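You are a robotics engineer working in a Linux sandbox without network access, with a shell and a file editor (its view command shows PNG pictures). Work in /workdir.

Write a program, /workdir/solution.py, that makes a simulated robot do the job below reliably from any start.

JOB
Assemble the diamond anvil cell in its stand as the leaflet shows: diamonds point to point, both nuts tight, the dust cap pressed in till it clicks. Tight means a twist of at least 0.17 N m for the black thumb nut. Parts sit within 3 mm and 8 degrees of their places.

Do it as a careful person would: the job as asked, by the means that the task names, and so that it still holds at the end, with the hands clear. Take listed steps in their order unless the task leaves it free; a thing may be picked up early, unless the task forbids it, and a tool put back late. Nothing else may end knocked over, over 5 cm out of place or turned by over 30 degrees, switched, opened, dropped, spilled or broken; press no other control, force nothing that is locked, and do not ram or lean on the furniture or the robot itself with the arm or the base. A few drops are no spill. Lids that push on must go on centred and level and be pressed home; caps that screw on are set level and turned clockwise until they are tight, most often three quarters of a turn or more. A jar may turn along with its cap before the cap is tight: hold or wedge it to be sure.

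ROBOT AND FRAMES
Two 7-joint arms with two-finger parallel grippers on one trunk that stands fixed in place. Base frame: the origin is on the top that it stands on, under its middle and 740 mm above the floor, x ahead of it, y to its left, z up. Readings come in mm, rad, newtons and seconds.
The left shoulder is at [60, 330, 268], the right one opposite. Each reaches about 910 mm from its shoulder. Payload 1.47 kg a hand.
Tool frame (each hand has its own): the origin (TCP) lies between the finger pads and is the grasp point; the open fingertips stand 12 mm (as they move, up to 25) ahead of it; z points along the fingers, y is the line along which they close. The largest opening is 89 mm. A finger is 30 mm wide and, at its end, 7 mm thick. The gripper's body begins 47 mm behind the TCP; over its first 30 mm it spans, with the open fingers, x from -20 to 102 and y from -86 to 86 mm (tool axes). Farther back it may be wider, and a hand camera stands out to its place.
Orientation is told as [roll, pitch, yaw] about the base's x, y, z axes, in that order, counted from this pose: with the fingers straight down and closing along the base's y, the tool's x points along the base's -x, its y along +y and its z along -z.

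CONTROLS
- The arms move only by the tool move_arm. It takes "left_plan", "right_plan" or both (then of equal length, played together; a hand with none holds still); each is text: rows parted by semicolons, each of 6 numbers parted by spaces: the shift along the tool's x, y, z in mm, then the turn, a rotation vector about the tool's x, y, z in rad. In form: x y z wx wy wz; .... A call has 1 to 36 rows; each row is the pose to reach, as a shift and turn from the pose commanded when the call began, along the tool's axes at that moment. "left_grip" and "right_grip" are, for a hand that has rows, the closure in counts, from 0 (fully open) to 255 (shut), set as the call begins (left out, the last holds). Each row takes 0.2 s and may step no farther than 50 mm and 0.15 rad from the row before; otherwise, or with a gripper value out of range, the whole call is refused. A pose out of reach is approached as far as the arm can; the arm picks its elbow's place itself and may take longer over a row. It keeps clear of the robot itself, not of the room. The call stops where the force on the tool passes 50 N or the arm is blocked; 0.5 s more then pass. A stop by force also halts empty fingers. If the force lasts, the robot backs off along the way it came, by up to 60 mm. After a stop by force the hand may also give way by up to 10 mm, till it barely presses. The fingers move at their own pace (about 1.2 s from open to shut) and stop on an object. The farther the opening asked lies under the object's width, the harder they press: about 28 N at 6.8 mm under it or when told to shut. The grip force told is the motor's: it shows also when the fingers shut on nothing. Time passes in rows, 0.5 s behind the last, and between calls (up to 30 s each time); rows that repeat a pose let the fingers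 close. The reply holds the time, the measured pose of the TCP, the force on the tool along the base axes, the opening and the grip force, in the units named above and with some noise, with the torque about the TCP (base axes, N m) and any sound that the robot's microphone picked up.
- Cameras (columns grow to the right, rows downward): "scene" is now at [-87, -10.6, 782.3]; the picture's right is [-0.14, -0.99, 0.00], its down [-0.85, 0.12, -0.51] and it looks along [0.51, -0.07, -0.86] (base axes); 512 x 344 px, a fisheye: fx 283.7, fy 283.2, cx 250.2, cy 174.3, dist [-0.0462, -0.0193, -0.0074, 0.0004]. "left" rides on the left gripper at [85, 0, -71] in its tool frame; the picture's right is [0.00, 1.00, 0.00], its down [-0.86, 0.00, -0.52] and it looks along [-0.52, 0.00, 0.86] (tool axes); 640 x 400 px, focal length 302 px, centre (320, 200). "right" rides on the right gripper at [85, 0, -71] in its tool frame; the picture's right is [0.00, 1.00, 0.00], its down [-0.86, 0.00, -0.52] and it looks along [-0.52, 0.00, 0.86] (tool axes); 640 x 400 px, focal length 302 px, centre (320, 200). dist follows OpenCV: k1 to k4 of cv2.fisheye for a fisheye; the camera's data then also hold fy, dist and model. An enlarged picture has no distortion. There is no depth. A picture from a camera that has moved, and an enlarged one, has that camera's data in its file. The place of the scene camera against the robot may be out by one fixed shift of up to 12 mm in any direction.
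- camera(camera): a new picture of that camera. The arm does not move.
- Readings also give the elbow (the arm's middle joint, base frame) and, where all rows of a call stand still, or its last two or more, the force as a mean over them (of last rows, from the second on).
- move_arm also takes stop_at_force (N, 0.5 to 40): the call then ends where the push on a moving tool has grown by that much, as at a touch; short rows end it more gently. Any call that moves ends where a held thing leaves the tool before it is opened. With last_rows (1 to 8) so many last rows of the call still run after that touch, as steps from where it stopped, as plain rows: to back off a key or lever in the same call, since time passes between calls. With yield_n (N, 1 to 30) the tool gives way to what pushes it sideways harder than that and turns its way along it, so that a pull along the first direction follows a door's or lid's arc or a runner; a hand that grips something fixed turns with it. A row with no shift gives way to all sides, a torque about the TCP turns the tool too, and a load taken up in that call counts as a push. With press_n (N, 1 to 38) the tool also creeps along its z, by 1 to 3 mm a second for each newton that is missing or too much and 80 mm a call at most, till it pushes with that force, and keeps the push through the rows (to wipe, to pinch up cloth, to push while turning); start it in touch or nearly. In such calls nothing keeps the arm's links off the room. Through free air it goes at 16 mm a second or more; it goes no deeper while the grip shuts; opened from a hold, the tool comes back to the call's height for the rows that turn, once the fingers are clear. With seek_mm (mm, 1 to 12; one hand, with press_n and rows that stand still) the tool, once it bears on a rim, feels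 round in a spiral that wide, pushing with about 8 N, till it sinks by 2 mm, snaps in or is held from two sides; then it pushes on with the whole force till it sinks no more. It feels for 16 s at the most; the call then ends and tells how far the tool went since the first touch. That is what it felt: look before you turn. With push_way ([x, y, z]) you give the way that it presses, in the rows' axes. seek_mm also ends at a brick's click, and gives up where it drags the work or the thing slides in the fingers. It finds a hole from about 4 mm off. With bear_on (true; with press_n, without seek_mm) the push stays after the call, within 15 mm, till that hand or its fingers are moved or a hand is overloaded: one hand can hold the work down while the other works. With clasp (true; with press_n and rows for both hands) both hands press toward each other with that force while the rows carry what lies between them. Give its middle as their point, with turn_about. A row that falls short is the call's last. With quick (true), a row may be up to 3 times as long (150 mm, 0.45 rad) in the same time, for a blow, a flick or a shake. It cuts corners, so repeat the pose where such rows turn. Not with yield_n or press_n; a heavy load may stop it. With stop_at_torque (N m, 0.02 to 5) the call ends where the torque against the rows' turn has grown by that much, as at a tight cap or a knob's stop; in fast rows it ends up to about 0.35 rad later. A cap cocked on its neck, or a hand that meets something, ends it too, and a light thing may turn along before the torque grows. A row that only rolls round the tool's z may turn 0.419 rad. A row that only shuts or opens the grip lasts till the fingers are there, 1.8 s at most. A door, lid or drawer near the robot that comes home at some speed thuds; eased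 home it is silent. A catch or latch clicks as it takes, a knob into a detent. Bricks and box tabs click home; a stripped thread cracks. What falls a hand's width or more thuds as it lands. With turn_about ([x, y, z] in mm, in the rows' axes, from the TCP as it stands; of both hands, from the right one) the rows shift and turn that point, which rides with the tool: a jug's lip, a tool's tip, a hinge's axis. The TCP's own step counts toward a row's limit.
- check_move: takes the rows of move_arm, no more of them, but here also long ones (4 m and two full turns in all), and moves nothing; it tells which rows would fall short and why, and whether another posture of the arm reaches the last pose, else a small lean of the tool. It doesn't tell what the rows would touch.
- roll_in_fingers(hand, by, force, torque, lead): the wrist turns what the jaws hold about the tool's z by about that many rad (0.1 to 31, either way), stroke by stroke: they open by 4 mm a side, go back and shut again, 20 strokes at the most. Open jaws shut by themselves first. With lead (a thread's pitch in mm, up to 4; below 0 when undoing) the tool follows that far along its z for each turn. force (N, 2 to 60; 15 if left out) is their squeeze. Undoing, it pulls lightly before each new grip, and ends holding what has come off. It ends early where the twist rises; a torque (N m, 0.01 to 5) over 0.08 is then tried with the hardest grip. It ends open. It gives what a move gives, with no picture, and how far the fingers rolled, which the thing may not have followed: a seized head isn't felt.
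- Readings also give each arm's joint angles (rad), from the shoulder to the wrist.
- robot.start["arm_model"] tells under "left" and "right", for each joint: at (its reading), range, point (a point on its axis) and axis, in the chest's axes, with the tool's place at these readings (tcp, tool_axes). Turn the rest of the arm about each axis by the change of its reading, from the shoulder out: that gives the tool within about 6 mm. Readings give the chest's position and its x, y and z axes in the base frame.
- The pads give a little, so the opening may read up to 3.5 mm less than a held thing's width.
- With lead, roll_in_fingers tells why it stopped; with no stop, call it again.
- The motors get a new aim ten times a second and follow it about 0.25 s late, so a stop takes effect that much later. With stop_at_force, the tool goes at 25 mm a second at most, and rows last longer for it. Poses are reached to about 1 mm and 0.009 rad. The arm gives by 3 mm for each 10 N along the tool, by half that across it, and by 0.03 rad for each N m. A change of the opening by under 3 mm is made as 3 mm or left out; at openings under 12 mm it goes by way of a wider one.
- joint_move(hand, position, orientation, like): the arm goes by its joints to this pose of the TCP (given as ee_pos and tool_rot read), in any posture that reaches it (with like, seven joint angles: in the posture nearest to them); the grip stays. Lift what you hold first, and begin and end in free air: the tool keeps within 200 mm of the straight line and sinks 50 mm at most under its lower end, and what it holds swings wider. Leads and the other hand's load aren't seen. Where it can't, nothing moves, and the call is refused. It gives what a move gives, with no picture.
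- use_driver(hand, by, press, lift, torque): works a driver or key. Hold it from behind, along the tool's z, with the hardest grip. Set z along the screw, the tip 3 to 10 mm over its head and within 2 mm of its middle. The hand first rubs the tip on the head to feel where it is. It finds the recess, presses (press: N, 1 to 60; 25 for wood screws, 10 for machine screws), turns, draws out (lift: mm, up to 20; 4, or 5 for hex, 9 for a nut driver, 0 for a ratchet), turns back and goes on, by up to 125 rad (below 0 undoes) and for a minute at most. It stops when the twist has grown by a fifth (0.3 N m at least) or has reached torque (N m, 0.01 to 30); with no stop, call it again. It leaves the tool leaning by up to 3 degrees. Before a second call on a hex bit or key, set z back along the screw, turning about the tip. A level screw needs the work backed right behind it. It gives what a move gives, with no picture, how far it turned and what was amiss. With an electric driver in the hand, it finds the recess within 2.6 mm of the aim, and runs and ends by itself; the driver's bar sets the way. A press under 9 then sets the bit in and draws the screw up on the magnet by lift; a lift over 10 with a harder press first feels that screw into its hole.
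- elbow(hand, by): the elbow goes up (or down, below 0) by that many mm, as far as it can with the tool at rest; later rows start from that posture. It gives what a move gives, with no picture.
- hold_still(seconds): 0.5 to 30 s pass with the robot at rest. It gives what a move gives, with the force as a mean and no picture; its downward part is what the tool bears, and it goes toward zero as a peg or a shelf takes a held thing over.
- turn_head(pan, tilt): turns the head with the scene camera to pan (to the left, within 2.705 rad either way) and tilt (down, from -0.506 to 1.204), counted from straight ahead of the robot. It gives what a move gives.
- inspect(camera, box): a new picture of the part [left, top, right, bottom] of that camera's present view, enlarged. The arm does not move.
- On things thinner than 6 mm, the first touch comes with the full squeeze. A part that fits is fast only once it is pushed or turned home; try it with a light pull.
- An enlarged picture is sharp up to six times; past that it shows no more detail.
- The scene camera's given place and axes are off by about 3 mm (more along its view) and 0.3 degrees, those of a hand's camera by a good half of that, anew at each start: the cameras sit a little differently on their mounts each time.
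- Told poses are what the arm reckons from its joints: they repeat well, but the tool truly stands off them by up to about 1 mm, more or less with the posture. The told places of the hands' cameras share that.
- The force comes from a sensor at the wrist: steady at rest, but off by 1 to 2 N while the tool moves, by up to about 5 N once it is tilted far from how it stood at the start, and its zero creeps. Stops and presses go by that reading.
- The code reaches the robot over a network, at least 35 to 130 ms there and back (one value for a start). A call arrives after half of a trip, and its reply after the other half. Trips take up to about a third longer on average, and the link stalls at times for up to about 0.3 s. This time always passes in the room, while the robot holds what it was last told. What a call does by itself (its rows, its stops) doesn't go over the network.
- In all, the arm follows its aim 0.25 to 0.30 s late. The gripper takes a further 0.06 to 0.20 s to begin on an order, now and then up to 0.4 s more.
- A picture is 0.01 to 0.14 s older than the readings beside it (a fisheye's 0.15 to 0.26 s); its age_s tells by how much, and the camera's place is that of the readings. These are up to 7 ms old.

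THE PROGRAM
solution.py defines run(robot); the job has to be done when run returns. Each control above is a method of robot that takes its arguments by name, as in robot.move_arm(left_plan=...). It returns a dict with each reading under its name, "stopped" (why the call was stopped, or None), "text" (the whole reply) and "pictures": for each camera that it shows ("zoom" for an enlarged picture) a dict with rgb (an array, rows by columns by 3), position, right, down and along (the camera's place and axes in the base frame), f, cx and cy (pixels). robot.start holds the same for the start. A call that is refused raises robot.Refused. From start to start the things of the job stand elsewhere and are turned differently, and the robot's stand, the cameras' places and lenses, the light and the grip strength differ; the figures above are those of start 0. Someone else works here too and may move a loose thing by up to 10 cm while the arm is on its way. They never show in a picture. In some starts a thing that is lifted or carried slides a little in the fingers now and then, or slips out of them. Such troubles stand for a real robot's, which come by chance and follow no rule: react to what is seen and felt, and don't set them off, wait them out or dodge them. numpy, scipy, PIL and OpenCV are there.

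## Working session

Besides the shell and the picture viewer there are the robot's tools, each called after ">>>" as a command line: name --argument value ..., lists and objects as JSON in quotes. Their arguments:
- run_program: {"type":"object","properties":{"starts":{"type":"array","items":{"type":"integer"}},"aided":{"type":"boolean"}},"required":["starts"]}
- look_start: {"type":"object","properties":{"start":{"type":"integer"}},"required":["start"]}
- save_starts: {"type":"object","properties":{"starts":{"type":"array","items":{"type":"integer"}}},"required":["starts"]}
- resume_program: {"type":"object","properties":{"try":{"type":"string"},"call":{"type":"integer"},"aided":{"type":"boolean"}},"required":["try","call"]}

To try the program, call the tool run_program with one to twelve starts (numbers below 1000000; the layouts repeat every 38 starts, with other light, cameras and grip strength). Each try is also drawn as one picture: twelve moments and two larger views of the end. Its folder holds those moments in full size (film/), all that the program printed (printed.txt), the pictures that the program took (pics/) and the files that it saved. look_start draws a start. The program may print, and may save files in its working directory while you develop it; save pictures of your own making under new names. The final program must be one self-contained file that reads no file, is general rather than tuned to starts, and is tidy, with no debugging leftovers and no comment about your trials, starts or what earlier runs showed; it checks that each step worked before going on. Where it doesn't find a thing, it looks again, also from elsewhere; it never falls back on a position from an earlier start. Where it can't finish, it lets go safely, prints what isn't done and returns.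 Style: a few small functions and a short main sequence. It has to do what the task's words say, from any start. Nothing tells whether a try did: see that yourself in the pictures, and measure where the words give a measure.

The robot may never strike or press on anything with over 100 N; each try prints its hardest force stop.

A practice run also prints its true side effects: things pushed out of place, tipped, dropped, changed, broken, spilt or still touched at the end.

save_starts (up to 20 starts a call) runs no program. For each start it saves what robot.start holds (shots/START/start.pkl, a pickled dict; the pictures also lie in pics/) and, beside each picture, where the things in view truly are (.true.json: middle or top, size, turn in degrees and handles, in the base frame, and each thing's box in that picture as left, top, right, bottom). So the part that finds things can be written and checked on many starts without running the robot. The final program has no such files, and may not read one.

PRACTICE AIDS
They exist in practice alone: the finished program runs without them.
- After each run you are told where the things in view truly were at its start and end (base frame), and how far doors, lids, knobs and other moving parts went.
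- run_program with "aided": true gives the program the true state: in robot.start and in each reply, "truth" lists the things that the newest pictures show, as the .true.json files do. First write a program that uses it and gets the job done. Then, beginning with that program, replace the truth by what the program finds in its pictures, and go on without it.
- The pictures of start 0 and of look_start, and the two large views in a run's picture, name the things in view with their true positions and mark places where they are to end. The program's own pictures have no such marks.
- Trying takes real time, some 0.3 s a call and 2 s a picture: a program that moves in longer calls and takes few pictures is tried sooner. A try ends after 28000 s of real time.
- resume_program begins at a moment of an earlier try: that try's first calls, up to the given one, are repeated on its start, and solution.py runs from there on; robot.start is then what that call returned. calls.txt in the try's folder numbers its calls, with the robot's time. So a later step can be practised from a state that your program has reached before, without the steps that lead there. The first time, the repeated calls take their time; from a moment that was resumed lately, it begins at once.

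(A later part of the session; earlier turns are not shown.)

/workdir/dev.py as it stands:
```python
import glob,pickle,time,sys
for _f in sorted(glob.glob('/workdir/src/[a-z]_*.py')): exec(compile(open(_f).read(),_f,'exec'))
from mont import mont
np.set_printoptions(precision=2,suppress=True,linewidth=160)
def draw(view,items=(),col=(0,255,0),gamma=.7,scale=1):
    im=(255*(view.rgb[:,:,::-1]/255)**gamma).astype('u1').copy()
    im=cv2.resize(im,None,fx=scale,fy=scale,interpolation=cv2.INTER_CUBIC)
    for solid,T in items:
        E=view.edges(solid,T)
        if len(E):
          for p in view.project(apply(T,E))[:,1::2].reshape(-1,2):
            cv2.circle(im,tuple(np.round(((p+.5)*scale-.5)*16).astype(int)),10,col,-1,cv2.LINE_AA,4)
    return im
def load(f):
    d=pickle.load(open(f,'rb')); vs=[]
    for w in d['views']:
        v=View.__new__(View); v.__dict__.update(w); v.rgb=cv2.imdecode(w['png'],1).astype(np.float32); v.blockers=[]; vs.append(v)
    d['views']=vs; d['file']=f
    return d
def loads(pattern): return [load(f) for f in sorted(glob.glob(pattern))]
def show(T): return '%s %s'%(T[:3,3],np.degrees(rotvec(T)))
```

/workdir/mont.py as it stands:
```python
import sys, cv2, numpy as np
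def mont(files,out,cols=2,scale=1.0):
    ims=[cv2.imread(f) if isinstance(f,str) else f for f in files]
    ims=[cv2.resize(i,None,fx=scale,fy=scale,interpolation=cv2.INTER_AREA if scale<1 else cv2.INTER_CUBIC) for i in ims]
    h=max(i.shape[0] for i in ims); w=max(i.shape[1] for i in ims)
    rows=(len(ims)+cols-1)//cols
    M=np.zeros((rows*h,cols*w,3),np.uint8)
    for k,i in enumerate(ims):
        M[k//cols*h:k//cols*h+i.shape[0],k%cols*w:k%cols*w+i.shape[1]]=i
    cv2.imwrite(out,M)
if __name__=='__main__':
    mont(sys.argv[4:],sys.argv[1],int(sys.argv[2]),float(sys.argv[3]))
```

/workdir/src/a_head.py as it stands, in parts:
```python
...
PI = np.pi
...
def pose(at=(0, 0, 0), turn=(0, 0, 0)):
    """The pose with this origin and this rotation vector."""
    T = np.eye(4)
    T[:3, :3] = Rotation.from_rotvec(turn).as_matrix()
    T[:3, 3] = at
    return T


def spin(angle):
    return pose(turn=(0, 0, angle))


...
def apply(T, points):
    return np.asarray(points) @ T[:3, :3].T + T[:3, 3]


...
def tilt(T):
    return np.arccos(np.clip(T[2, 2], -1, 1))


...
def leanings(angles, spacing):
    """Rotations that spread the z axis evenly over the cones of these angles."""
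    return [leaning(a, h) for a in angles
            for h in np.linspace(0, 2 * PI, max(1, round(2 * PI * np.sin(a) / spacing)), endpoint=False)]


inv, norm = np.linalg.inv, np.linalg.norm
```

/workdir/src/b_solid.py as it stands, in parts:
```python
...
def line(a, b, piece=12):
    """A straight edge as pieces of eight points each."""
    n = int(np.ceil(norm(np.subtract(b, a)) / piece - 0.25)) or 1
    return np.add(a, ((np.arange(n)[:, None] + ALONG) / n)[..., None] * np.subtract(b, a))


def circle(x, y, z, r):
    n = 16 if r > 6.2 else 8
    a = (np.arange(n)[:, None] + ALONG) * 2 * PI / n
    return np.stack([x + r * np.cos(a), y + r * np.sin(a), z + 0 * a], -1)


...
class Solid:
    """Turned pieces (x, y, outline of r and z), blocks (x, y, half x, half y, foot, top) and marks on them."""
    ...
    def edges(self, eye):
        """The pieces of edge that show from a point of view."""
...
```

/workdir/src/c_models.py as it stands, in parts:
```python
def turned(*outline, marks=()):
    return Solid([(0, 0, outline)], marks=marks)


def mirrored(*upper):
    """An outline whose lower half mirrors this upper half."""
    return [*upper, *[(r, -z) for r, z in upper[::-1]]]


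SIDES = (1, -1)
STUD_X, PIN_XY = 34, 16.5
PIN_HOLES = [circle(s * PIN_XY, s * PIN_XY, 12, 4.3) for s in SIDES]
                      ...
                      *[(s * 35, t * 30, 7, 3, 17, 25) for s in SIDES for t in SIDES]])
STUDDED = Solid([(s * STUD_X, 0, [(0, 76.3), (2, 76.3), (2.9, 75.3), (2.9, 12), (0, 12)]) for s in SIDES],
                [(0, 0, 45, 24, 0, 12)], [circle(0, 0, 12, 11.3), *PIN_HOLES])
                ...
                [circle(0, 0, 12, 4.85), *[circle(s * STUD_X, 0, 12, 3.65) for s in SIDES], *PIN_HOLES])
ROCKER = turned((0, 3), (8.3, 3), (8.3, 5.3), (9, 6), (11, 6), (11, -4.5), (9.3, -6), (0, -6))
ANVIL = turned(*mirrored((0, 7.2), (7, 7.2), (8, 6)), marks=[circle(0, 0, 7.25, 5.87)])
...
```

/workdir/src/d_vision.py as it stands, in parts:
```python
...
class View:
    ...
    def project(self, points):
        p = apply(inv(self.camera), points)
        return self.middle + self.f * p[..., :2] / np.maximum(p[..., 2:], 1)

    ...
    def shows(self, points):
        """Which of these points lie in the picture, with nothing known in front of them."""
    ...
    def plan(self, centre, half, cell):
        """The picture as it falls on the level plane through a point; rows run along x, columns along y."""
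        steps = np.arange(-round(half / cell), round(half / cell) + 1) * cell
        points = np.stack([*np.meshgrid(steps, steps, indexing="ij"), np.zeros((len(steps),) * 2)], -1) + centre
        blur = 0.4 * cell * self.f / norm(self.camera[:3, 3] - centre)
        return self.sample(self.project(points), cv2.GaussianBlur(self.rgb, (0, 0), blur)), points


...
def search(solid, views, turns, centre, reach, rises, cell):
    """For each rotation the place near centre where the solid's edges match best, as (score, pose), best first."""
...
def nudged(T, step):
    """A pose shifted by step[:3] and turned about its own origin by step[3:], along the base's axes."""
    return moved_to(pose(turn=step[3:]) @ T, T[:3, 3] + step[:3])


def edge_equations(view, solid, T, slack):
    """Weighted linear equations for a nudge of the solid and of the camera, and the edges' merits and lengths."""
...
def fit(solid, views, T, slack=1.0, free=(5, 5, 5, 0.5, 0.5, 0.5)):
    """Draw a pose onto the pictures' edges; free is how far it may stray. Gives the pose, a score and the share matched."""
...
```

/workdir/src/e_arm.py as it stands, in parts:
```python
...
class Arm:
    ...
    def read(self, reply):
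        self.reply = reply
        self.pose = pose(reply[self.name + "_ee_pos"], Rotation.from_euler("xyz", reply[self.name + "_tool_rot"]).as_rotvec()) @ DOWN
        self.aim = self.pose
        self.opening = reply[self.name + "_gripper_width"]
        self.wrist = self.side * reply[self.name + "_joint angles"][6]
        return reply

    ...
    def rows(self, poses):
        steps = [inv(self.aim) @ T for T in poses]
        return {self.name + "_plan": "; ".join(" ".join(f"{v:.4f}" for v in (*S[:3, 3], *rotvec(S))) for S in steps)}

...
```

>>> run_program --starts '[1,2,5,8,9,11,14,17]' --aided true

```text
start 1: the program ran to its end; ended at 160 s after 127 calls; force stops 0; side effects: none; picture: runs/015_start1/film.png
truly, at the start (base frame, mm): blue loading stand middle [344.0, 4.0, 13.0], turned -6.0 degrees; diamond anvil middle [326.0, -166.0, 16.0], turned 90.0 degrees; studded platen middle [377.0, 152.0, 46.0], turned 90.0 degrees; drilled platen middle [208.0, 127.0, 12.0], turned -99.0 degrees; diamond anvil middle [326.0, -214.0, 18.0], turned 90.0 degrees; copper gasket ring middle [207.0, -127.0, 7.0], turned 134.0 degrees; guide pin middle [382.0, -166.0, 38.0], turned 90.0 degrees; blue spring stack middle [321.0, -350.0, 5.0], turned 51.0 degrees; guide pin middle [382.0, -214.0, 38.0], turned 90.0 degrees; blue spring stack middle [428.0, -231.0, 7.0], turned -94.0 degrees; black thumb nut middle [382.0, -262.0, 16.0], turned 90.0 degrees; black thumb nut middle [406.0, -107.0, 8.0], turned -166.0 degrees; anvil board middle [318.0, -238.0, 11.0], turned -90.0 degrees; anvil cell leaflet middle [568.0, -3.0, 133.0], turned -92.0 degrees; lint-free cloth middle [344.0, -561.0, 111.0], its own corners [[439.0, -625.0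, 111.0], [409.0, -471.0, 112.0], [254.0, -499.0, 113.0], [284.0, -653.0, 111.0]], 100% lying open; platen board middle [319.0, 152.0, 4.0], turned -90.0 degrees
truly, at the end (base frame, mm): blue loading stand middle [344.0, 4.0, 13.0], turned -6.0 degrees; brass rocker middle [244.0, -205.0, 14.0], turned 43.0 degrees; diamond anvil middle [326.0, -166.0, 16.0], turned 90.0 degrees; studded platen middle [377.0, 152.0, 46.0], turned 90.0 degrees; drilled platen middle [208.0, 127.0, 12.0], turned -99.0 degrees; diamond anvil middle [326.0, -214.0, 18.0], turned 90.0 degrees; copper gasket ring middle [207.0, -127.0, 7.0], turned 134.0 degrees; guide pin middle [382.0, -166.0, 38.0], turned 90.0 degrees; blue spring stack middle [321.0, -350.0, 5.0], turned 51.0 degrees; guide pin middle [382.0, -214.0, 38.0], turned 90.0 degrees; blue spring stack middle [428.0, -231.0, 7.0], turned -94.0 degrees; black thumb nut middle [382.0, -262.0, 16.0], turned 90.0 degrees; red dust cap middle [222.0, -334.0, 17.0], turned 175.0 degrees; lint-free cloth middle [344.0, -561.0, 111.0], its own corners [[439.0, -625.0, 111.0], [409.0, -471.0, 112.0], [254.0, -499.0, 113.0], [284.0, -653.0, 111.0]], 100% lying open; sponge middle [538.0, -563.0, 126.0]; blue lab t-shirt middle [507.0, 375.0, 48.0], its own corners (two of the hem, then the upper outer ends) [[499.0, 469.0, 8.0], [526.0, 364.0, 6.0], [377.0, 455.0, 16.0], [567.0, 444.0, 5.0]], the middle of its top edge [474.0, 264.0, 8.0], 12% lying open
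blue spring stack [ 321. -350.    5.] -0.45 0
drilled platen [208. 127.  12.] -0.45 0

start 2: the program ran to its end; ended at 175 s after 131 calls; force stops 0; side effects: none; picture: runs/015_start2/film.png
truly, at the start (base frame, mm): blue loading stand middle [203.0, -51.0, 13.0], turned 19.0 degrees; brass rocker middle [150.0, -150.0, 11.0], turned 9.0 degrees; studded platen middle [275.0, 156.0, 46.0], turned -88.0 degrees; drilled platen middle [177.0, 176.0, 12.0], turned 41.0 degrees; copper gasket ring middle [156.0, -210.0, 15.0], turned 3.0 degrees; guide pin middle [317.0, -193.0, 38.0], turned 84.0 degrees; blue spring stack middle [363.0, -294.0, 5.0], turned 154.0 degrees; guide pin middle [312.0, -241.0, 38.0], turned 84.0 degrees; black thumb nut middle [349.0, -369.0, 8.0], turned -84.0 degrees; black thumb nut middle [281.0, -338.0, 16.0], turned 98.0 degrees; sponge middle [433.0, -604.0, 126.0]; anvil cell leaflet middle [520.0, -81.0, 133.0], turned -89.0 degrees; lint-free cloth middle [241.0, -583.0, 111.0], its own corners [[329.0, -656.0, 111.0], [314.0, -499.0, 112.0], [157.0, -512.0, 113.0], [172.0, -668.0, 111.0]], 100% lying open; sponge middle [543.0, -614.0, 126.0]; platen board middle [293.0, 118.0, 4.0], turned -94.0 degrees; anvil board middle [246.0, -259.0, 11.0], turned -96.0 degrees
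truly, at the end (base frame, mm): blue loading stand middle [203.0, -51.0, 13.0], turned 19.0 degrees; brass rocker middle [150.0, -150.0, 11.0], turned 9.0 degrees; diamond anvil middle [240.0, -171.0, 16.0], turned 84.0 degrees; studded platen middle [275.0, 156.0, 46.0], turned -88.0 degrees; drilled platen middle [177.0, 176.0, 12.0], turned 41.0 degrees; diamond anvil middle [257.0, -235.0, 18.0], turned 84.0 degrees; copper gasket ring middle [156.0, -210.0, 15.0], turned 3.0 degrees; guide pin middle [317.0, -193.0, 38.0], turned 84.0 degrees; blue spring stack middle [363.0, -294.0, 5.0], turned 154.0 degrees; guide pin middle [312.0, -241.0, 38.0], turned 84.0 degrees; blue spring stack middle [236.0, -356.0, 13.0], turned 62.0 degrees; black thumb nut middle [349.0, -369.0, 8.0], turned -84.0 degrees; black thumb nut middle [281.0, -338.0, 16.0], turned 98.0 degrees; red dust cap middle [76.0, -255.0, 9.0], turned -105.0 degrees; lint-free cloth middle [241.0, -583.0, 111.0], its own corners [[329.0, -656.0, 111.0], [314.0, -499.0, 112.0], [157.0, -512.0, 113.0], [172.0, -668.0, 111.0]], 100% lying open; sponge middle [433.0, -604.0, 126.0]
black thumb nut [ 349. -369.    8.] -0.45 0
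red dust cap [  76. -255.    9.] -0.3 1
red dust cap [  76. -255.    9.] -0.45 2

start 5: the program ran to its end; ended at 160 s after 129 calls; force stops 0; side effects: none; picture: runs/015_start5/film.png
truly, at the start (base frame, mm): blue loading stand middle [326.0, -126.0, 13.0], turned -130.0 degrees; brass rocker middle [256.0, -280.0, 14.0], turned -95.0 degrees; diamond anvil middle [294.0, -257.0, 16.0], turned 87.0 degrees; studded platen middle [366.0, 75.0, 46.0], turned -166.0 degrees; drilled platen middle [220.0, 55.0, 14.0], turned 27.0 degrees; copper gasket ring middle [300.0, -343.0, 15.0], turned -32.0 degrees; guide pin middle [350.0, -260.0, 38.0], turned 87.0 degrees; blue spring stack middle [389.0, -316.0, 9.0], turned 92.0 degrees; guide pin middle [347.0, -308.0, 38.0], turned 87.0 degrees; blue spring stack middle [294.0, -410.0, 13.0], turned -106.0 degrees; black thumb nut middle [386.0, -409.0, 9.0], turned 130.0 degrees; black thumb nut middle [400.0, -360.0, 12.0], turned 90.0 degrees; anvil cell leaflet middle [541.0, -136.0, 133.0], turned -92.0 degrees; platen board middle [301.0, 60.0, 4.0], turned -94.0 degrees; sponge middle [483.0, -665.0, 126.0]; lint-free cloth middle [290.0, -652.0, 111.0], its own corners [[381.0, -722.0, 111.0], [359.0, -566.0, 112.0], [203.0, -585.0, 113.0], [225.0, -741.0, 111.0]], 100% lying open
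truly, at the end (base frame, mm): blue loading stand middle [326.0, -126.0, 13.0], turned -130.0 degrees; brass rocker middle [256.0, -280.0, 14.0], turned -95.0 degrees; diamond anvil middle [294.0, -257.0, 16.0], turned 87.0 degrees; studded platen middle [366.0, 75.0, 46.0], turned -166.0 degrees; drilled platen middle [220.0, 55.0, 14.0], turned 27.0 degrees; diamond anvil middle [291.0, -305.0, 18.0], turned 87.0 degrees; copper gasket ring middle [300.0, -343.0, 15.0], turned -32.0 degrees; guide pin middle [350.0, -260.0, 38.0], turned 87.0 degrees; blue spring stack middle [389.0, -316.0, 9.0], turned 92.0 degrees; guide pin middle [347.0, -308.0, 38.0], turned 87.0 degrees; blue spring stack middle [294.0, -410.0, 13.0], turned -106.0 degrees; black thumb nut middle [386.0, -409.0, 9.0], turned 130.0 degrees; black thumb nut middle [400.0, -360.0, 12.0], turned 90.0 degrees; red dust cap middle [134.0, -384.0, 9.0], turned 34.0 degrees; lint-free cloth middle [290.0, -652.0, 111.0], its own corners [[381.0, -722.0, 111.0], [359.0, -566.0, 112.0], [203.0, -585.0, 113.0], [225.0, -741.0, 111.0]], 100% lying open; blue lab t-shirt middle [503.0, 274.0, 48.0], its own corners (two of the hem, then the upper outer ends) [[500.0, 368.0, 8.0], [521.0, 262.0, 6.0], [378.0, 361.0, 16.0], [567.0, 339.0, 5.0]], the middle of its top edge [464.0, 165.0, 8.0], 12% lying open
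blue spring stack [ 294. -410.   13.] -0.45 0
red dust cap [ 134. -384.    9.] -0.3 1
red dust cap [ 134. -384.    9.] -0.3 2
drilled platen [220.  55.  14.] -0.45 0

start 8: the program ran to its end; ended at 169 s after 130 calls; force stops 0; side effects: none; picture: runs/015_start8/film.png
truly, at the start (base frame, mm): blue loading stand middle [307.0, -45.0, 13.0], turned -176.0 degrees; diamond anvil middle [287.0, -167.0, 8.0], turned 173.0 degrees; studded platen middle [366.0, 147.0, 46.0], turned 147.0 degrees; drilled platen middle [212.0, 129.0, 14.0], turned -150.0 degrees; copper gasket ring middle [188.0, -213.0, 15.0], turned 64.0 degrees; guide pin middle [339.0, -212.0, 38.0], turned 84.0 degrees; blue spring stack middle [366.0, -388.0, 7.0], turned -115.0 degrees; guide pin middle [335.0, -260.0, 38.0], turned 84.0 degrees; blue spring stack middle [319.0, -171.0, 5.0], turned -161.0 degrees; black thumb nut middle [351.0, -296.0, 16.0], turned 82.0 degrees; black thumb nut middle [325.0, -355.0, 16.0], turned 84.0 degrees; sponge middle [455.0, -622.0, 126.0]; sponge middle [565.0, -633.0, 126.0]; lint-free cloth middle [263.0, -601.0, 111.0], its own corners [[351.0, -674.0, 111.0], [336.0, -518.0, 112.0], [179.0, -530.0, 113.0], [194.0, -687.0, 111.0]], 100% lying open; anvil cell leaflet middle [537.0, -116.0, 133.0], turned -88.0 degrees; platen board middle [307.0, 111.0, 4.0], turned -96.0 degrees
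truly, at the end (base frame, mm): blue loading stand middle [307.0, -45.0, 13.0], turned -176.0 degrees; brass rocker middle [159.0, -283.0, 10.0], turned -15.0 degrees; diamond anvil middle [287.0, -167.0, 8.0], turned 173.0 degrees; studded platen middle [366.0, 147.0, 46.0], turned 147.0 degrees; drilled platen middle [212.0, 129.0, 14.0], turned -150.0 degrees; diamond anvil middle [279.0, -254.0, 18.0], turned 84.0 degrees; copper gasket ring middle [188.0, -213.0, 15.0], turned 64.0 degrees; guide pin middle [339.0, -212.0, 38.0], turned 84.0 degrees; blue spring stack middle [366.0, -388.0, 7.0], turned -115.0 degrees; guide pin middle [335.0, -260.0, 38.0], turned 84.0 degrees; blue spring stack middle [319.0, -171.0, 5.0], turned -161.0 degrees; black thumb nut middle [351.0, -296.0, 16.0], turned 82.0 degrees; black thumb nut middle [325.0, -355.0, 16.0], turned 84.0 degrees; red dust cap middle [189.0, -390.0, 9.0], turned 174.0 degrees; lint-free cloth middle [263.0, -601.0, 111.0], its own corners [[351.0, -674.0, 111.0], [336.0, -518.0, 112.0], [179.0, -530.0, 113.0], [194.0, -687.0, 111.0]], 100% lying open; sponge middle [455.0, -622.0, 126.0]
red dust cap [ 189. -390.    9.] -0.45 0
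drilled platen [212. 129.  14.] -0.45 1

start 9: the program ran to its end; ended at 162 s after 127 calls; force stops 0; side effects: none; picture: runs/015_start9/film.png
truly, at the start (base frame, mm): blue loading stand middle [342.0, -96.0, 13.0], turned 50.0 degrees; studded platen middle [199.0, 151.0, 46.0], turned 11.0 degrees; drilled platen middle [204.0, 21.0, 13.0], turned -4.0 degrees; copper gasket ring middle [271.0, -240.0, 15.0], turned 162.0 degrees; blue spring stack middle [361.0, -429.0, 5.0], turned -101.0 degrees; black thumb nut middle [361.0, -285.0, 16.0], turned -78.0 degrees; sponge middle [445.0, -661.0, 126.0]; sponge middle [555.0, -672.0, 126.0]; anvil cell leaflet middle [539.0, -109.0, 133.0], turned -95.0 degrees; lint-free cloth middle [253.0, -639.0, 111.0], its own corners [[341.0, -712.0, 111.0], [326.0, -556.0, 112.0], [170.0, -568.0, 113.0], [184.0, -724.0, 111.0]], 100% lying open; platen board middle [293.0, 83.0, 4.0], turned -94.0 degrees; anvil board middle [260.0, -315.0, 11.0], turned -96.0 degrees; blue lab t-shirt middle [510.0, 276.0, 48.0], its own corners (two of the hem, then the upper outer ends) [[512.0, 370.0, 8.0], [528.0, 263.0, 6.0], [390.0, 369.0, 16.0], [577.0, 339.0, 5.0]], the middle of its top edge [466.0, 169.0, 8.0], 12% lying open; laundry basket middle [487.0, 270.0, 45.0], turned 174.0 degrees; service report middle [474.0, -865.0, 110.0], its own corners [[371.0, -789.0, 110.0], [368.0, -937.0, 110.0], [578.0, -941.0, 110.0], [581.0, -793.0, 111.0]], 100% lying open
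truly, at the end (base frame, mm): blue loading stand middle [342.0, -96.0, 13.0], turned 50.0 degrees; brass rocker middle [224.0, -203.0, 10.0], turned -8.0 degrees; diamond anvil middle [280.0, -203.0, 8.0], turned -118.0 degrees; studded platen middle [199.0, 151.0, 46.0], turned 11.0 degrees; drilled platen middle [204.0, 21.0, 13.0], turned -4.0 degrees; diamond anvil middle [271.0, -292.0, 18.0], turned 84.0 degrees; copper gasket ring middle [271.0, -240.0, 15.0], turned 162.0 degrees; guide pin middle [331.0, -250.0, 38.0], turned 84.0 degrees; blue spring stack middle [361.0, -429.0, 5.0], turned -101.0 degrees; guide pin middle [326.0, -297.0, 38.0], turned 84.0 degrees; blue spring stack middle [236.0, -404.0, 13.0], turned 51.0 degrees; black thumb nut middle [361.0, -285.0, 16.0], turned -78.0 degrees; black thumb nut middle [283.0, -353.0, 16.0], turned 37.0 degrees; red dust cap middle [191.0, -352.0, 17.0], turned 178.0 degrees; lint-free cloth middle [253.0, -639.0, 111.0], its own corners [[341.0, -712.0, 111.0], [326.0, -556.0, 112.0], [170.0, -568.0, 113.0], [184.0, -724.0, 111.0]], 100% lying open; sponge middle [445.0, -661.0, 126.0]
blue spring stack [ 361. -429.    5.] -0.45 0
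drilled platen [204.  21.  13.] -0.45 0

start 11: the program ran to its end; ended at 177 s after 128 calls; force stops 0; side effects: none; picture: runs/015_start11/film.png
truly, at the start (base frame, mm): blue loading stand middle [303.0, -53.0, 13.0], turned 83.0 degrees; brass rocker middle [143.0, -156.0, 6.0], turned -127.0 degrees; studded platen middle [313.0, 135.0, 46.0], turned 109.0 degrees; drilled platen middle [166.0, 151.0, 14.0], turned 147.0 degrees; copper gasket ring middle [236.0, -279.0, 15.0], turned 36.0 degrees; guide pin middle [318.0, -187.0, 38.0], turned 92.0 degrees; blue spring stack middle [371.0, -371.0, 5.0], turned 177.0 degrees; guide pin middle [319.0, -235.0, 38.0], turned 92.0 degrees; black thumb nut middle [365.0, -323.0, 12.0], turned 83.0 degrees; black thumb nut middle [364.0, -273.0, 11.0], turned -160.0 degrees; sponge middle [486.0, -579.0, 126.0]; anvil cell leaflet middle [508.0, -22.0, 133.0], turned -96.0 degrees; sponge middle [596.0, -576.0, 126.0]; lint-free cloth middle [293.0, -584.0, 111.0], its own corners [[390.0, -644.0, 111.0], [354.0, -491.0, 112.0], [201.0, -524.0, 113.0], [236.0, -677.0, 111.0]], 100% lying open; platen board middle [241.0, 136.0, 4.0], turned -93.0 degrees; anvil board middle [256.0, -261.0, 11.0], turned -88.0 degrees
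truly, at the end (base frame, mm): blue loading stand middle [303.0, -53.0, 13.0], turned 83.0 degrees; brass rocker middle [143.0, -156.0, 6.0], turned -127.0 degrees; diamond anvil middle [212.0, -155.0, 8.0], turned -81.0 degrees; studded platen middle [313.0, 135.0, 46.0], turned 109.0 degrees; drilled platen middle [166.0, 151.0, 14.0], turned 147.0 degrees; diamond anvil middle [263.0, -237.0, 18.0], turned 92.0 degrees; copper gasket ring middle [236.0, -279.0, 15.0], turned 36.0 degrees; guide pin middle [318.0, -187.0, 38.0], turned 92.0 degrees; blue spring stack middle [371.0, -371.0, 5.0], turned 177.0 degrees; guide pin middle [319.0, -235.0, 38.0], turned 92.0 degrees; blue spring stack middle [313.0, -326.0, 13.0], turned 148.0 degrees; black thumb nut middle [365.0, -323.0, 12.0], turned 83.0 degrees; black thumb nut middle [364.0, -273.0, 11.0], turned -160.0 degrees; red dust cap middle [200.0, -401.0, 9.0], turned 72.0 degrees; lint-free cloth middle [293.0, -584.0, 111.0], its own corners [[390.0, -644.0, 111.0], [354.0, -491.0, 112.0], [201.0, -524.0, 113.0], [236.0, -677.0, 111.0]], 100% lying open; blue lab t-shirt middle [424.0, 358.0, 48.0], its own corners (two of the hem, then the upper outer ends) [[413.0, 451.0, 8.0], [444.0, 348.0, 6.0], [292.0, 433.0, 16.0], [482.0, 429.0, 5.0]], the middle of its top edge [395.0, 246.0, 8.0], 12% lying open
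red dust cap [ 200. -401.    9.] -0.45 0

start 14: the program ran to its end; ended at 172 s after 127 calls; force stops 0; side effects: none; picture: runs/015_start14/film.png
truly, at the start (base frame, mm): blue loading stand middle [288.0, -163.0, 13.0], turned -10.0 degrees; brass rocker middle [166.0, -323.0, 10.0], turned -117.0 degrees; studded platen middle [363.0, 34.0, 46.0], turned -141.0 degrees; drilled platen middle [197.0, -27.0, 13.0], turned 47.0 degrees; diamond anvil middle [282.0, -324.0, 18.0], turned 84.0 degrees; copper gasket ring middle [178.0, -231.0, 11.0], turned -5.0 degrees; guide pin middle [342.0, -282.0, 38.0], turned 84.0 degrees; blue spring stack middle [385.0, -253.0, 9.0], turned -84.0 degrees; guide pin middle [337.0, -330.0, 38.0], turned 84.0 degrees; blue spring stack middle [360.0, -430.0, 13.0], turned 78.0 degrees; black thumb nut middle [333.0, -378.0, 16.0], turned 84.0 degrees; black thumb nut middle [435.0, -446.0, 8.0], turned 3.0 degrees; sponge middle [459.0, -692.0, 126.0]; lint-free cloth middle [266.0, -672.0, 111.0], its own corners [[355.0, -745.0, 111.0], [339.0, -588.0, 112.0], [183.0, -601.0, 113.0], [198.0, -758.0, 111.0]], 100% lying open; anvil cell leaflet middle [562.0, -180.0, 133.0], turned -97.0 degrees; platen board middle [308.0, 27.0, 4.0], turned -99.0 degrees
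truly, at the end (base frame, mm): blue loading stand middle [288.0, -163.0, 13.0], turned -10.0 degrees; brass rocker middle [166.0, -323.0, 10.0], turned -117.0 degrees; diamond anvil middle [237.0, -301.0, 16.0], turned -157.0 degrees; studded platen middle [363.0, 34.0, 46.0], turned -141.0 degrees; drilled platen middle [197.0, -27.0, 13.0], turned 47.0 degrees; diamond anvil middle [282.0, -324.0, 18.0], turned 84.0 degrees; copper gasket ring middle [178.0, -231.0, 11.0], turned -5.0 degrees; guide pin middle [342.0, -282.0, 38.0], turned 84.0 degrees; blue spring stack middle [385.0, -253.0, 9.0], turned -84.0 degrees; guide pin middle [337.0, -330.0, 38.0], turned 84.0 degrees; blue spring stack middle [360.0, -430.0, 13.0], turned 78.0 degrees; black thumb nut middle [333.0, -378.0, 16.0], turned 84.0 degrees; black thumb nut middle [435.0, -446.0, 8.0], turned 3.0 degrees; red dust cap middle [221.0, -368.0, 17.0], turned -59.0 degrees; lint-free cloth middle [266.0, -672.0, 111.0], its own corners [[355.0, -745.0, 111.0], [339.0, -588.0, 112.0], [183.0, -601.0, 113.0], [198.0, -758.0, 111.0]], 100% lying open; sponge middle [459.0, -692.0, 126.0]
black thumb nut [ 435. -446.    8.] -0.45 0
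drilled platen [197. -27.  13.] -0.45 0

start 17: the program ran to its end; ended at 170 s after 128 calls; force stops 0; side effects: none; picture: runs/015_start17/film.png
truly, at the start (base frame, mm): blue loading stand middle [374.0, -76.0, 13.0], turned -75.0 degrees; diamond anvil middle [337.0, -160.0, 8.0], turned 175.0 degrees; studded platen middle [386.0, 89.0, 46.0], turned 140.0 degrees; drilled platen middle [226.0, 173.0, 11.0], turned -76.0 degrees; copper gasket ring middle [263.0, -249.0, 15.0], turned 40.0 degrees; guide pin middle [382.0, -213.0, 38.0], turned 86.0 degrees; blue spring stack middle [421.0, -319.0, 7.0], turned -95.0 degrees; guide pin middle [379.0, -261.0, 38.0], turned 86.0 degrees; blue spring stack middle [428.0, -228.0, 5.0], turned 122.0 degrees; black thumb nut middle [376.0, -309.0, 16.0], turned 86.0 degrees; black thumb nut middle [389.0, -393.0, 11.0], turned -156.0 degrees; anvil cell leaflet middle [575.0, -45.0, 133.0], turned -92.0 degrees; sponge middle [511.0, -620.0, 126.0]; platen board middle [340.0, 109.0, 4.0], turned -94.0 degrees; lint-free cloth middle [318.0, -605.0, 111.0], its own corners [[408.0, -675.0, 111.0], [388.0, -519.0, 112.0], [232.0, -536.0, 113.0], [252.0, -692.0, 111.0]], 100% lying open; anvil board middle [313.0, -280.0, 11.0], turned -94.0 degrees
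truly, at the end (base frame, mm): blue loading stand middle [374.0, -76.0, 13.0], turned -75.0 degrees; brass rocker middle [211.0, -196.0, 10.0], turned 158.0 degrees; diamond anvil middle [337.0, -160.0, 8.0], turned 175.0 degrees; studded platen middle [386.0, 89.0, 46.0], turned 140.0 degrees; drilled platen middle [226.0, 173.0, 11.0], turned -76.0 degrees; diamond anvil middle [323.0, -257.0, 18.0], turned 86.0 degrees; copper gasket ring middle [263.0, -249.0, 15.0], turned 40.0 degrees; guide pin middle [382.0, -213.0, 38.0], turned 86.0 degrees; blue spring stack middle [421.0, -319.0, 7.0], turned -95.0 degrees; guide pin middle [379.0, -261.0, 38.0], turned 86.0 degrees; blue spring stack middle [428.0, -228.0, 5.0], turned 122.0 degrees; black thumb nut middle [376.0, -309.0, 16.0], turned 86.0 degrees; black thumb nut middle [389.0, -393.0, 11.0], turned -156.0 degrees; red dust cap middle [240.0, -399.0, 9.0], turned 172.0 degrees; lint-free cloth middle [318.0, -605.0, 111.0], its own corners [[408.0, -675.0, 111.0], [388.0, -519.0, 112.0], [232.0, -536.0, 113.0], [252.0, -692.0, 111.0]], 100% lying open; sponge middle [511.0, -620.0, 126.0]
red dust cap [ 240. -399.    9.] -0.45 0
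```

```bash
cd /workdir; grep -n check_move runs/015_start1/calls.txt | head -2 | cut -c1-700; cat > t6.py <<'EOF'
from dev import *
def mk(x0=48,x1=54,hy=16,cx=35,hx=7,y0=27,y1=33,d=2.6,zs=22):
    bl=[(s*(x0+x1)/2,0,(x1-x0)/2,hy,19,25) for s in SIDES]+[(s*cx,t*(y0+y1)/2,hx,(y1-y0)/2,19,25) for s in SIDES for t in SIDES]
    return Solid(blocks=bl,marks=[line((s*(x0-d),-hy,zs),(s*(x0-d),hy,zs)) for s in SIDES]+[line((s*cx-hx,t*(y0-d),zs),(s*cx+hx,t*(y0-d),zs)) for s in SIDES for t in SIDES])
D=loads('runs/015*/k_*cal*'); P=np.array([48,54,16,35,7,27,33,2.6,22.])
n=len(P)+13*len(D)
for d in D: t=d['thing']; d['T']=pose((*t['centre'][:2],0),(0,0,np.radians(t['yaw']))); d['x']=np.zeros(12)
stiff=np.diag(1/np.square([20,20,.02,1e-4,1e-4,.2,3,3,3,.005,.005,.005]))
for slack in [*np.geomspace(3,.15,12),.3,.3,.3,.2,.2,.15,.12,.12]:
    S=mk(*P); dS=[mk(*(P+1e-3*e)) for e in np.eye(len(P))]; H=np.eye(len(P))*10; g=np.zeros(len(P))
    for d in D:
        R=[];J=[];x=d['x'];T=d['T']
        for v in d['views']:
            v.camera=v.told@pose(x[6:9],x[9:]); rows,merit,ln=edge_equations(v,S,T,slack); R.append(rows)
            e=v.edges(S,T)[:,3:5].mean(1); i=norm(S.creases[:,3:5].mean(1)[None]-e[:,None],axis=2).argmin(1)
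            J.append(np.transpose([(rows[:,:3]*((s.creases[i,3:5].mean(1)-e)@T[:3,:3].T)).sum(1)/1e-3 for s in dS]))
        R=np.concatenate(R);J=np.concatenate(J);A=R[:,:12];C=inv(A.T@A+stiff)
        step=C@(A.T@R[:,12]-stiff@x); d['T']=nudged(T,step[:6]); d['x']=x+step; d['C']=C
        H+=J.T@J-J.T@A@C@A.T@J; g+=J.T@(R[:,12]-A@step)
    if slack<.6: P+=np.linalg.solve(H,g)
print(P, np.sqrt(np.diag(C))[6:]*[1,1,1,1e3,1e3,1e3])
M={}
for d in D:
    res=np.array([fit(S,[v],d['T'],.5,(5,5,5,1e-4,1e-4,.1))[0][:3,3]-d['T'][:3,3] for v in d['views']])
    res2=np.array([fit(S,[v],d['T'],.5,(5,5,.001,1e-4,1e-4,.1))[0][:2,3]-d['T'][:2,3] for v in d['views']])
    print(d['file'][14:16],d['tag'][4],d['x'][6:9],d['x'][9:]*1e3,d['T'][:2,3]-d['thing']['centre'][:2],'xy %.2f'%np.sqrt((res2**2).mean()),'z',res[:,2])
    M[d['file'].split('/')[1],d['tag'][4:]]=(pose(d['x'][6:9],d['x'][9:]),d['T'])
pickle.dump(M,open('mounts.pkl','wb'))
EOF
python3 t6.py
```

```text
32:32 49.0 s check_move
33:33 49.1 s check_move
[47.97 53.99 16.01 35.    7.01 26.96 32.99  2.52 22.52] [0.05 0.05 0.05 0.18 0.2  0.32]
1/ r [ 2.31  1.87 -1.55] [ 0.77 -3.71  0.22] [-0.17  0.01] xy 0.08 z [ 0.07 -0.2   0.16  0.19  0.15  0.19 -0.17]
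1/ l [-1.63  0.33 -2.54] [-2.35 -3.09 -1.07] [-0.05 -0.49] xy 0.15 z [ 0.19  0.17  0.04 -0.18 -0.01  0.22 -0.02]
11 r [-0.23 -1.47 -0.81] [ 1.35 -0.76 -2.32] [-0.06 -0.01] xy 0.12 z [ 0.11 -0.32  0.04  0.58  0.02  0.29  0.14]
11 l [-0.67 -1.07  1.37] [ 2.67  1.62 -1.76] [0.01 0.21] xy 0.14 z [ 0.01 -0.25 -0.23  0.13  0.17  0.19  0.4 ]
14 r [ 1.17 -0.85 -0.19] [ 1.89 -3.19 -4.53] [ 0.   -0.18] xy 0.18 z [ 0.28 -0.32  0.16  0.26 -0.24 -0.54 -0.06]
14 l [-1.12 -0.48 -1.44] [-1.26  1.78 -0.53] [0.96 0.17] xy 0.06 z [-0.14  0.24  0.08 -0.02  0.18 -0.24 -0.09]
17 r [-0.14 -1.99  4.34] [-2.16  3.23  1.35] [ 0.44 -0.58] xy 0.08 z [-0.27 -0.13  0.15  0.11  0.3   0.32 -0.01]
17 l [-0.61 -1.83  2.64] [-0.09 -0.24 -0.92] [ 0.26 -0.47] xy 0.09 z [-0.09 -0.21 -0.27 -0.18  0.05  0.22 -0.18]
2/ r [-0.1  -1.2  -0.72] [-1.84 -1.15  2.53] [ 0.04 -0.57] xy 0.09 z [-0.26  0.24  0.23  0.31  0.08  0.14 -0.14]
2/ l [-0.96  0.53 -0.29] [ 0.35  1.98 -1.79] [ 0.49 -1.21] xy 0.05 z [-0.06 -0.2  -0.28 -0.05  0.28 -0.06  0.05]
5/ r [ 1.06 -1.11 -0.4 ] [-1.31  0.19  0.14] [-0.75  0.45] xy 0.10 z [ 0.09 -0.08  0.24  0.12  0.05  0.01  0.33]
5/ l [ 0.06 -0.66  0.68] [ 2.28  3.5  -1.11] [-0.44 -0.57] xy 0.20 z [-0.71 -0.52 -0.33 -0.04 -0.   -0.15 -0.15]
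8/ r [ 0.56 -0.16 -0.95] [-0.29  0.37 -6.95] [ 0.57 -0.28] xy 0.19 z [-0.03 -0.34 -0.47 -0.21  0.09  0.21  0.25]
8/ l [-2.37  0.03 -0.9 ] [-4.19  3.43  0.16] [ 0.72 -0.59] xy 0.15 z [ 0.17  0.22 -0.21 -0.33 -0.26 -0.41  0.08]
9/ r [ 1.21 -0.01  0.37] [ 0.32  1.01 -2.27] [ 0.01 -0.05] xy 0.10 z [ 0.01 -0.12  0.08 -0.05 -0.03 -0.18 -0.02]
9/ l [-0.32 -1.26 -2.33] [-1.03  0.91 -0.65] [0.66 0.13] xy 0.07 z [0.2  0.08 0.03 0.22 0.27 0.15 0.04]
```

```bash
cd /workdir && python3 - <<'EOF'
s=open('src/c_models.py').read()
a=s.index('STAND = '); b=s.index('STUDDED =')
s=s[:a]+'''GUIDES = Solid([], [*[(s * 51, 0, 3, 16, 19, 25) for s in SIDES], *[(s * 35, t * 30, 7, 3, 19, 25) for s, t in CORNERS]],
               [*[line((s * 45.5, -16, 22.5), (s * 45.5, 16, 22.5)) for s in SIDES],
                *[line((s * 28, t * 24.5, 22.5), (s * 42, t * 24.5, 22.5)) for s, t in CORNERS]])
STAND = Solid([], [(0, 0, 69.5, 49.5, 0, 18), *GUIDES.blocks])
'''+s[b:]
s=s.replace("SIDES = (1, -1)\n","SIDES, CORNERS = (1, -1), ((1, 1), (1, -1), (-1, 1), (-1, -1))\n")
open('src/c_models.py','w').write(s)
EOF
cat >> dev.py <<'EOF'
def things(pattern='runs/015*'):
    M=pickle.load(open('mounts.pkl','rb')); out=[]
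    for d in loads(pattern+'/k_*thing.pkl'):
        if len(d['views'])<2: continue
        d['run']=d['file'].split('/')[1]; n=d['thing']['name']; d['kind']=n.split()[0 if 'platen' in n else -1]
        for v in d['views']: v.camera=v.told@M[d['run'],d['hand']][0]
        out.append(d)
    return out
EOF
cat > t7.py <<'EOF'
from dev import *
import inspect
def mk_stud(a=45,b=24,sx=34,px=16.5,pr=4.25,rr=11.3,r1=2.9,top=76,rt=2.0,zc=75):
    return Solid([(s*sx,0,[(0,top),(rt,top),(r1,zc),(r1,12),(0,12)]) for s in(1,-1)],[(0,0,a,b,0,12)],[circle(0,0,12,rr),circle(px,px,12,pr),circle(-px,-px,12,pr)])
def mk_drill(a=45,b=24,sx=34,px=16.5,pr=4.35,cr=4.9,sr=3.6):
    return Solid([],[(0,0,a,b,0,12)],[circle(0,0,12,cr),circle(px,px,12,pr),circle(-px,-px,12,pr),circle(sx,0,12,sr),circle(-sx,0,12,sr)])
def mk_rocker(R=11,ri=8.3,rc=9,zf=3,zc=5.3,h=6,rb=9.5,zb=-4.5): return turned((0,zf),(ri,zf),(ri,zc),(rc,h),(R,h),(R,zb),(rb,-6),(0,-6))
def mk_anvil(R=8,h=7,rc=7,zc=6,g=5.85,rb=7,zb=-6): return turned((0,h),(rc,h),(R,zc),(R,zb),(rb,-h),(0,-h),marks=[circle(0,0,h+.05,g)])
def mk_gasket(R=12,h=7,ro=11.6,zo=6.6,rc=9.55,ri=8.35,zc=5.8,zf=2,rh=3.5): return turned(*mirrored((0,0.1),(rh,.1),(rh,zf),(ri,zf),(ri,zc),(rc,h),(ro,h),(R,zo)))
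def mk_spring(R=7.8,h=4.5,rc=4.35,ri=3.45,zc=3.5,zm=1.5): return turned((ri,zc),(rc,h),(R,h),(R,-h),(rc,-h),(ri,-zc),marks=[circle(0,0,zm,R),circle(0,0,-zm,R)])
def mk_nut(R=12.5,h=7.5,rt=12.1,zh=-2.6,rh=7,rc=4.4,ri=3.3,zc=6.4,c=.8): return turned((ri,zc),(rc,h),(rt,h),(R,h-c),(R,zh+c),(rt,zh),(rh,zh),(rh,-h),(rc,-h),(ri,-zc))
def mk_cap(R=9,h=9,rc=7.5,zc=7.6,zh=-3.3,rs=4.55,zs=-8,rb=3.5): return turned((0,h),(rc,h),(R,zc),(R,zh),(rs,zh),(rs,zs),(rb,-h),(0,-h))
def mk_pin(R=4,h=30,rc=2.7,zc=28.2): return turned((0,h),(rc,h),(R,zc),(R,-zc),(rc,-h),(0,-h))
MK={'studded':mk_stud,'drilled':mk_drill,'rocker':mk_rocker,'anvil':mk_anvil,'ring':mk_gasket,'stack':mk_spring,'nut':mk_nut,'cap':mk_cap,'pin':mk_pin}
CEN={'studded':38,'drilled':6}
D=things()
for k,mk in MK.items():
    P=np.array([p.default for p in inspect.signature(mk).parameters.values()],float); ds=[d for d in D if d['kind']==k]
    for d in ds:
        t=d['thing']; c=np.array(t['centre']); T=pose(c)
        if k in CEN:
            T=pose(c,(0,0,np.radians(t['yaw'])))@pose((0,0,-CEN[k]))
            if t['tilt']>2: T=search(mk(),d['views'],[l@spin(np.radians(t['yaw'])) for l in leanings([np.radians(t['tilt'])],.05)],c-(0,0,6),5,np.arange(-2,3.),1)[0][1]
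        elif t['tilt']==180: T=T@pose(turn=(PI,0,0))
        elif t['tilt']>2: T=search(mk(),d['views'],leanings([np.radians(t['tilt'])],.1),c,2,np.arange(-2,3.),.4)[0][1]
        d['T']=T
    for slack in [1,.8,.6,.5,.4,.4,.3,.3,.25,.2,.2,.15,.15,.12,.12]:
        S=mk(*P); dS=[mk(*(P+1e-3*e)) for e in np.eye(len(P))]; H=np.eye(len(P))*100; g=np.zeros(len(P)); sh=[]
        for s in dS: s.hides=lambda p,e:np.zeros(len(p),bool)
        for d in ds:
            R=[];JJ=[];T=d['T']
            for v in d['views']:
                rows,merit,ln=edge_equations(v,S,T,slack); R.append(rows); sh.append(merit@ln/ln.sum())
                e=v.edges(S,T)[:,3:5].mean(1); eye=apply(inv(T),v.camera[:3,3]); J=[]
                for s in dS:
                    A=s.edges(eye)[:,3:5].mean(1); E=A[norm(A[None]-e[:,None],axis=2).argmin(1)]-e; E[norm(E,axis=1)>.01]=0
                    J.append((rows[:,:3]*(E@T[:3,:3].T)).sum(1)/1e-3)
                JJ.append(np.transpose(J))
            R=np.concatenate(R);J=np.concatenate(JJ);A=R[:,:6];C=inv(A.T@A+np.diag([1,1,1,100,100,100]))
            step=C@A.T@R[:,12]; d['T']=nudged(T,step); H+=J.T@J-J.T@A@C@A.T@J; g+=J.T@(R[:,12]-A@step)
        if slack<.6: P+=np.linalg.solve(H,g)
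    print(k,len(ds),'%.2f'%np.mean(sh),' '.join('%s=%.2f'%a for a in zip(inspect.signature(mk).parameters,P)))
    print('    z',np.array(sorted(d['T'][2,3] for d in ds if d['thing']['tilt'] in(0,180))).round(1),'xy',np.std([d['T'][:2,3]-d['thing']['centre'][:2] for d in ds]).round(2),'tilt',np.max([abs(np.degrees(tilt(d['T']))-d['thing']['tilt']) for d in ds]).round(1))
pickle.dump({d['file']:d['T'] for d in D},open('poses.pkl','wb'))
EOF
python3 t7.py
```

```text
studded 8 0.85 a=45.07 b=24.08 sx=33.97 px=16.50 pr=4.20 rr=11.34 r1=2.87 top=76.40 rt=2.03 zc=75.26
    z [7.9 8.  8.1 8.1 8.1 8.2 8.3 8.5] xy 0.42 tilt 0.1
drilled 4 0.90 a=45.07 b=24.07 sx=34.01 px=16.51 pr=4.35 cr=4.84 sr=3.64
    z [7.6 7.9] xy 0.55 tilt 0.4
rocker 8 0.77 R=11.00 ri=8.34 rc=8.96 zf=3.08 zc=5.28 h=6.07 rb=9.88 zb=-4.74
    z [ 6.2 14.2 14.3] xy 0.44 tilt 0.6
anvil 16 0.76 R=7.99 h=7.05 rc=7.00 zc=6.05 g=5.84 rb=7.00 zb=-6.01
    z [ 7.   7.4 15.1 15.1 15.6 15.8 18.5 18.9 19.1 19.2 19.3 19.3 19.3 19.3] xy 0.43 tilt 0.6
ring 8 0.75 R=11.97 h=7.20 ro=11.68 zo=6.65 rc=9.56 ri=8.37 zc=5.84 zf=1.93 rh=3.50
    z [ 7.1 14.5 14.7 14.9 15.  15.1 15.3] xy 0.37 tilt 1.5
stack 13 0.77 R=7.81 h=4.50 rc=4.35 ri=3.47 zc=3.48 zm=1.49
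    z [ 4.4  4.4  4.5  5.  12.2 12.5 12.8 13. ] xy 0.47 tilt 0.4
nut 14 0.75 R=12.51 h=7.51 rt=12.21 zh=-2.71 rh=7.08 rc=4.36 ri=3.36 zc=6.43 c=0.54
    z [ 8.  15.4 15.5 15.6 15.6 15.7 15.8 15.9 16. ] xy 0.39 tilt 2.0
cap 5 0.71 R=8.97 h=9.32 rc=7.49 zc=7.75 zh=-3.27 rs=4.74 zs=-8.16 rb=3.71
    z [ 9.5  9.6 17.3 17.8 18.1] xy 0.35 tilt 0.3
pin 16 0.75 R=4.00 h=29.22 rc=2.71 zc=27.14
    z [38.1 38.5 38.6 38.6 38.6 38.7 38.7 38.9 38.9 39.1 39.1 39.2 39.2 39.3 39.4 39.5] xy 0.45 tilt 0.4
```

```bash
cd /workdir && python3 - <<'EOF'
s=open('src/c_models.py').read()
a=s.index('ROCKER = ')
s=s[:a]+'''ROCKER = turned((0, 3), (8.35, 3), (8.35, 5.3), (9, 6), (11, 6), (11, -4.8), (9.8, -6), (0, -6))
ANVIL = turned(*mirrored((0, 7), (7, 7), (8, 6)), marks=[circle(0, 0, 7.05, 5.85)])
GASKET = turned(*mirrored((0, 0.1), (3.5, 0.1), (3.5, 1.9), (8.35, 1.9), (8.35, 5.8), (9.55, 7.1), (11.7, 7.1), (12, 6.6)))
SPRING = turned(*mirrored((3.45, 3.5), (4.35, 4.5), (7.8, 4.5)), marks=[circle(0, 0, s * 1.5, 7.8) for s in SIDES])
NUT = turned((3.35, 6.4), (4.35, 7.5), (12.2, 7.5), (12.5, 7), (12.5, -2.2), (12.2, -2.7), (7, -2.7), (7, -7.5),
             (4.35, -7.5), (3.35, -6.4))
CAP = turned((0, 9.3), (7.5, 9.3), (9, 7.8), (9, -3.3), (4.7, -3.3), (4.7, -8.2), (3.7, -9.3), (0, -9.3))
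PIN = turned(*mirrored((0, 30), (2.7, 30), (4, 28)))
'''
open('src/c_models.py','w').write(s)
EOF
cat > t8.py <<'EOF'
from dev import *
D=loads('runs/015*/k_*over*'); ims=[]
for l,r in zip(D[::2],D[1::2]):
    P=np.array([v.plan(np.array([300,-100,8.]),480,1.5)[0] for v in l['views']+r['views']])
    pts=l['views'][0].plan(np.array([300,-100,8.]),480,1.5)[1]
    for p,v in zip(P,l['views']+r['views']):
        px=v.project(pts); p[~v.shows(pts)|((px[...,1]>250)&(abs(abs(px[...,0]-320)-180)<75))]=np.nan
    ims.append(np.nan_to_num(np.nanmedian(P,0))[130:510][::-1,::-1,::-1].astype('u1'))
mont(ims,'v/a.png',2)
EOF
python3 t8.py 2>/dev/null
```

```text
(no output)
```

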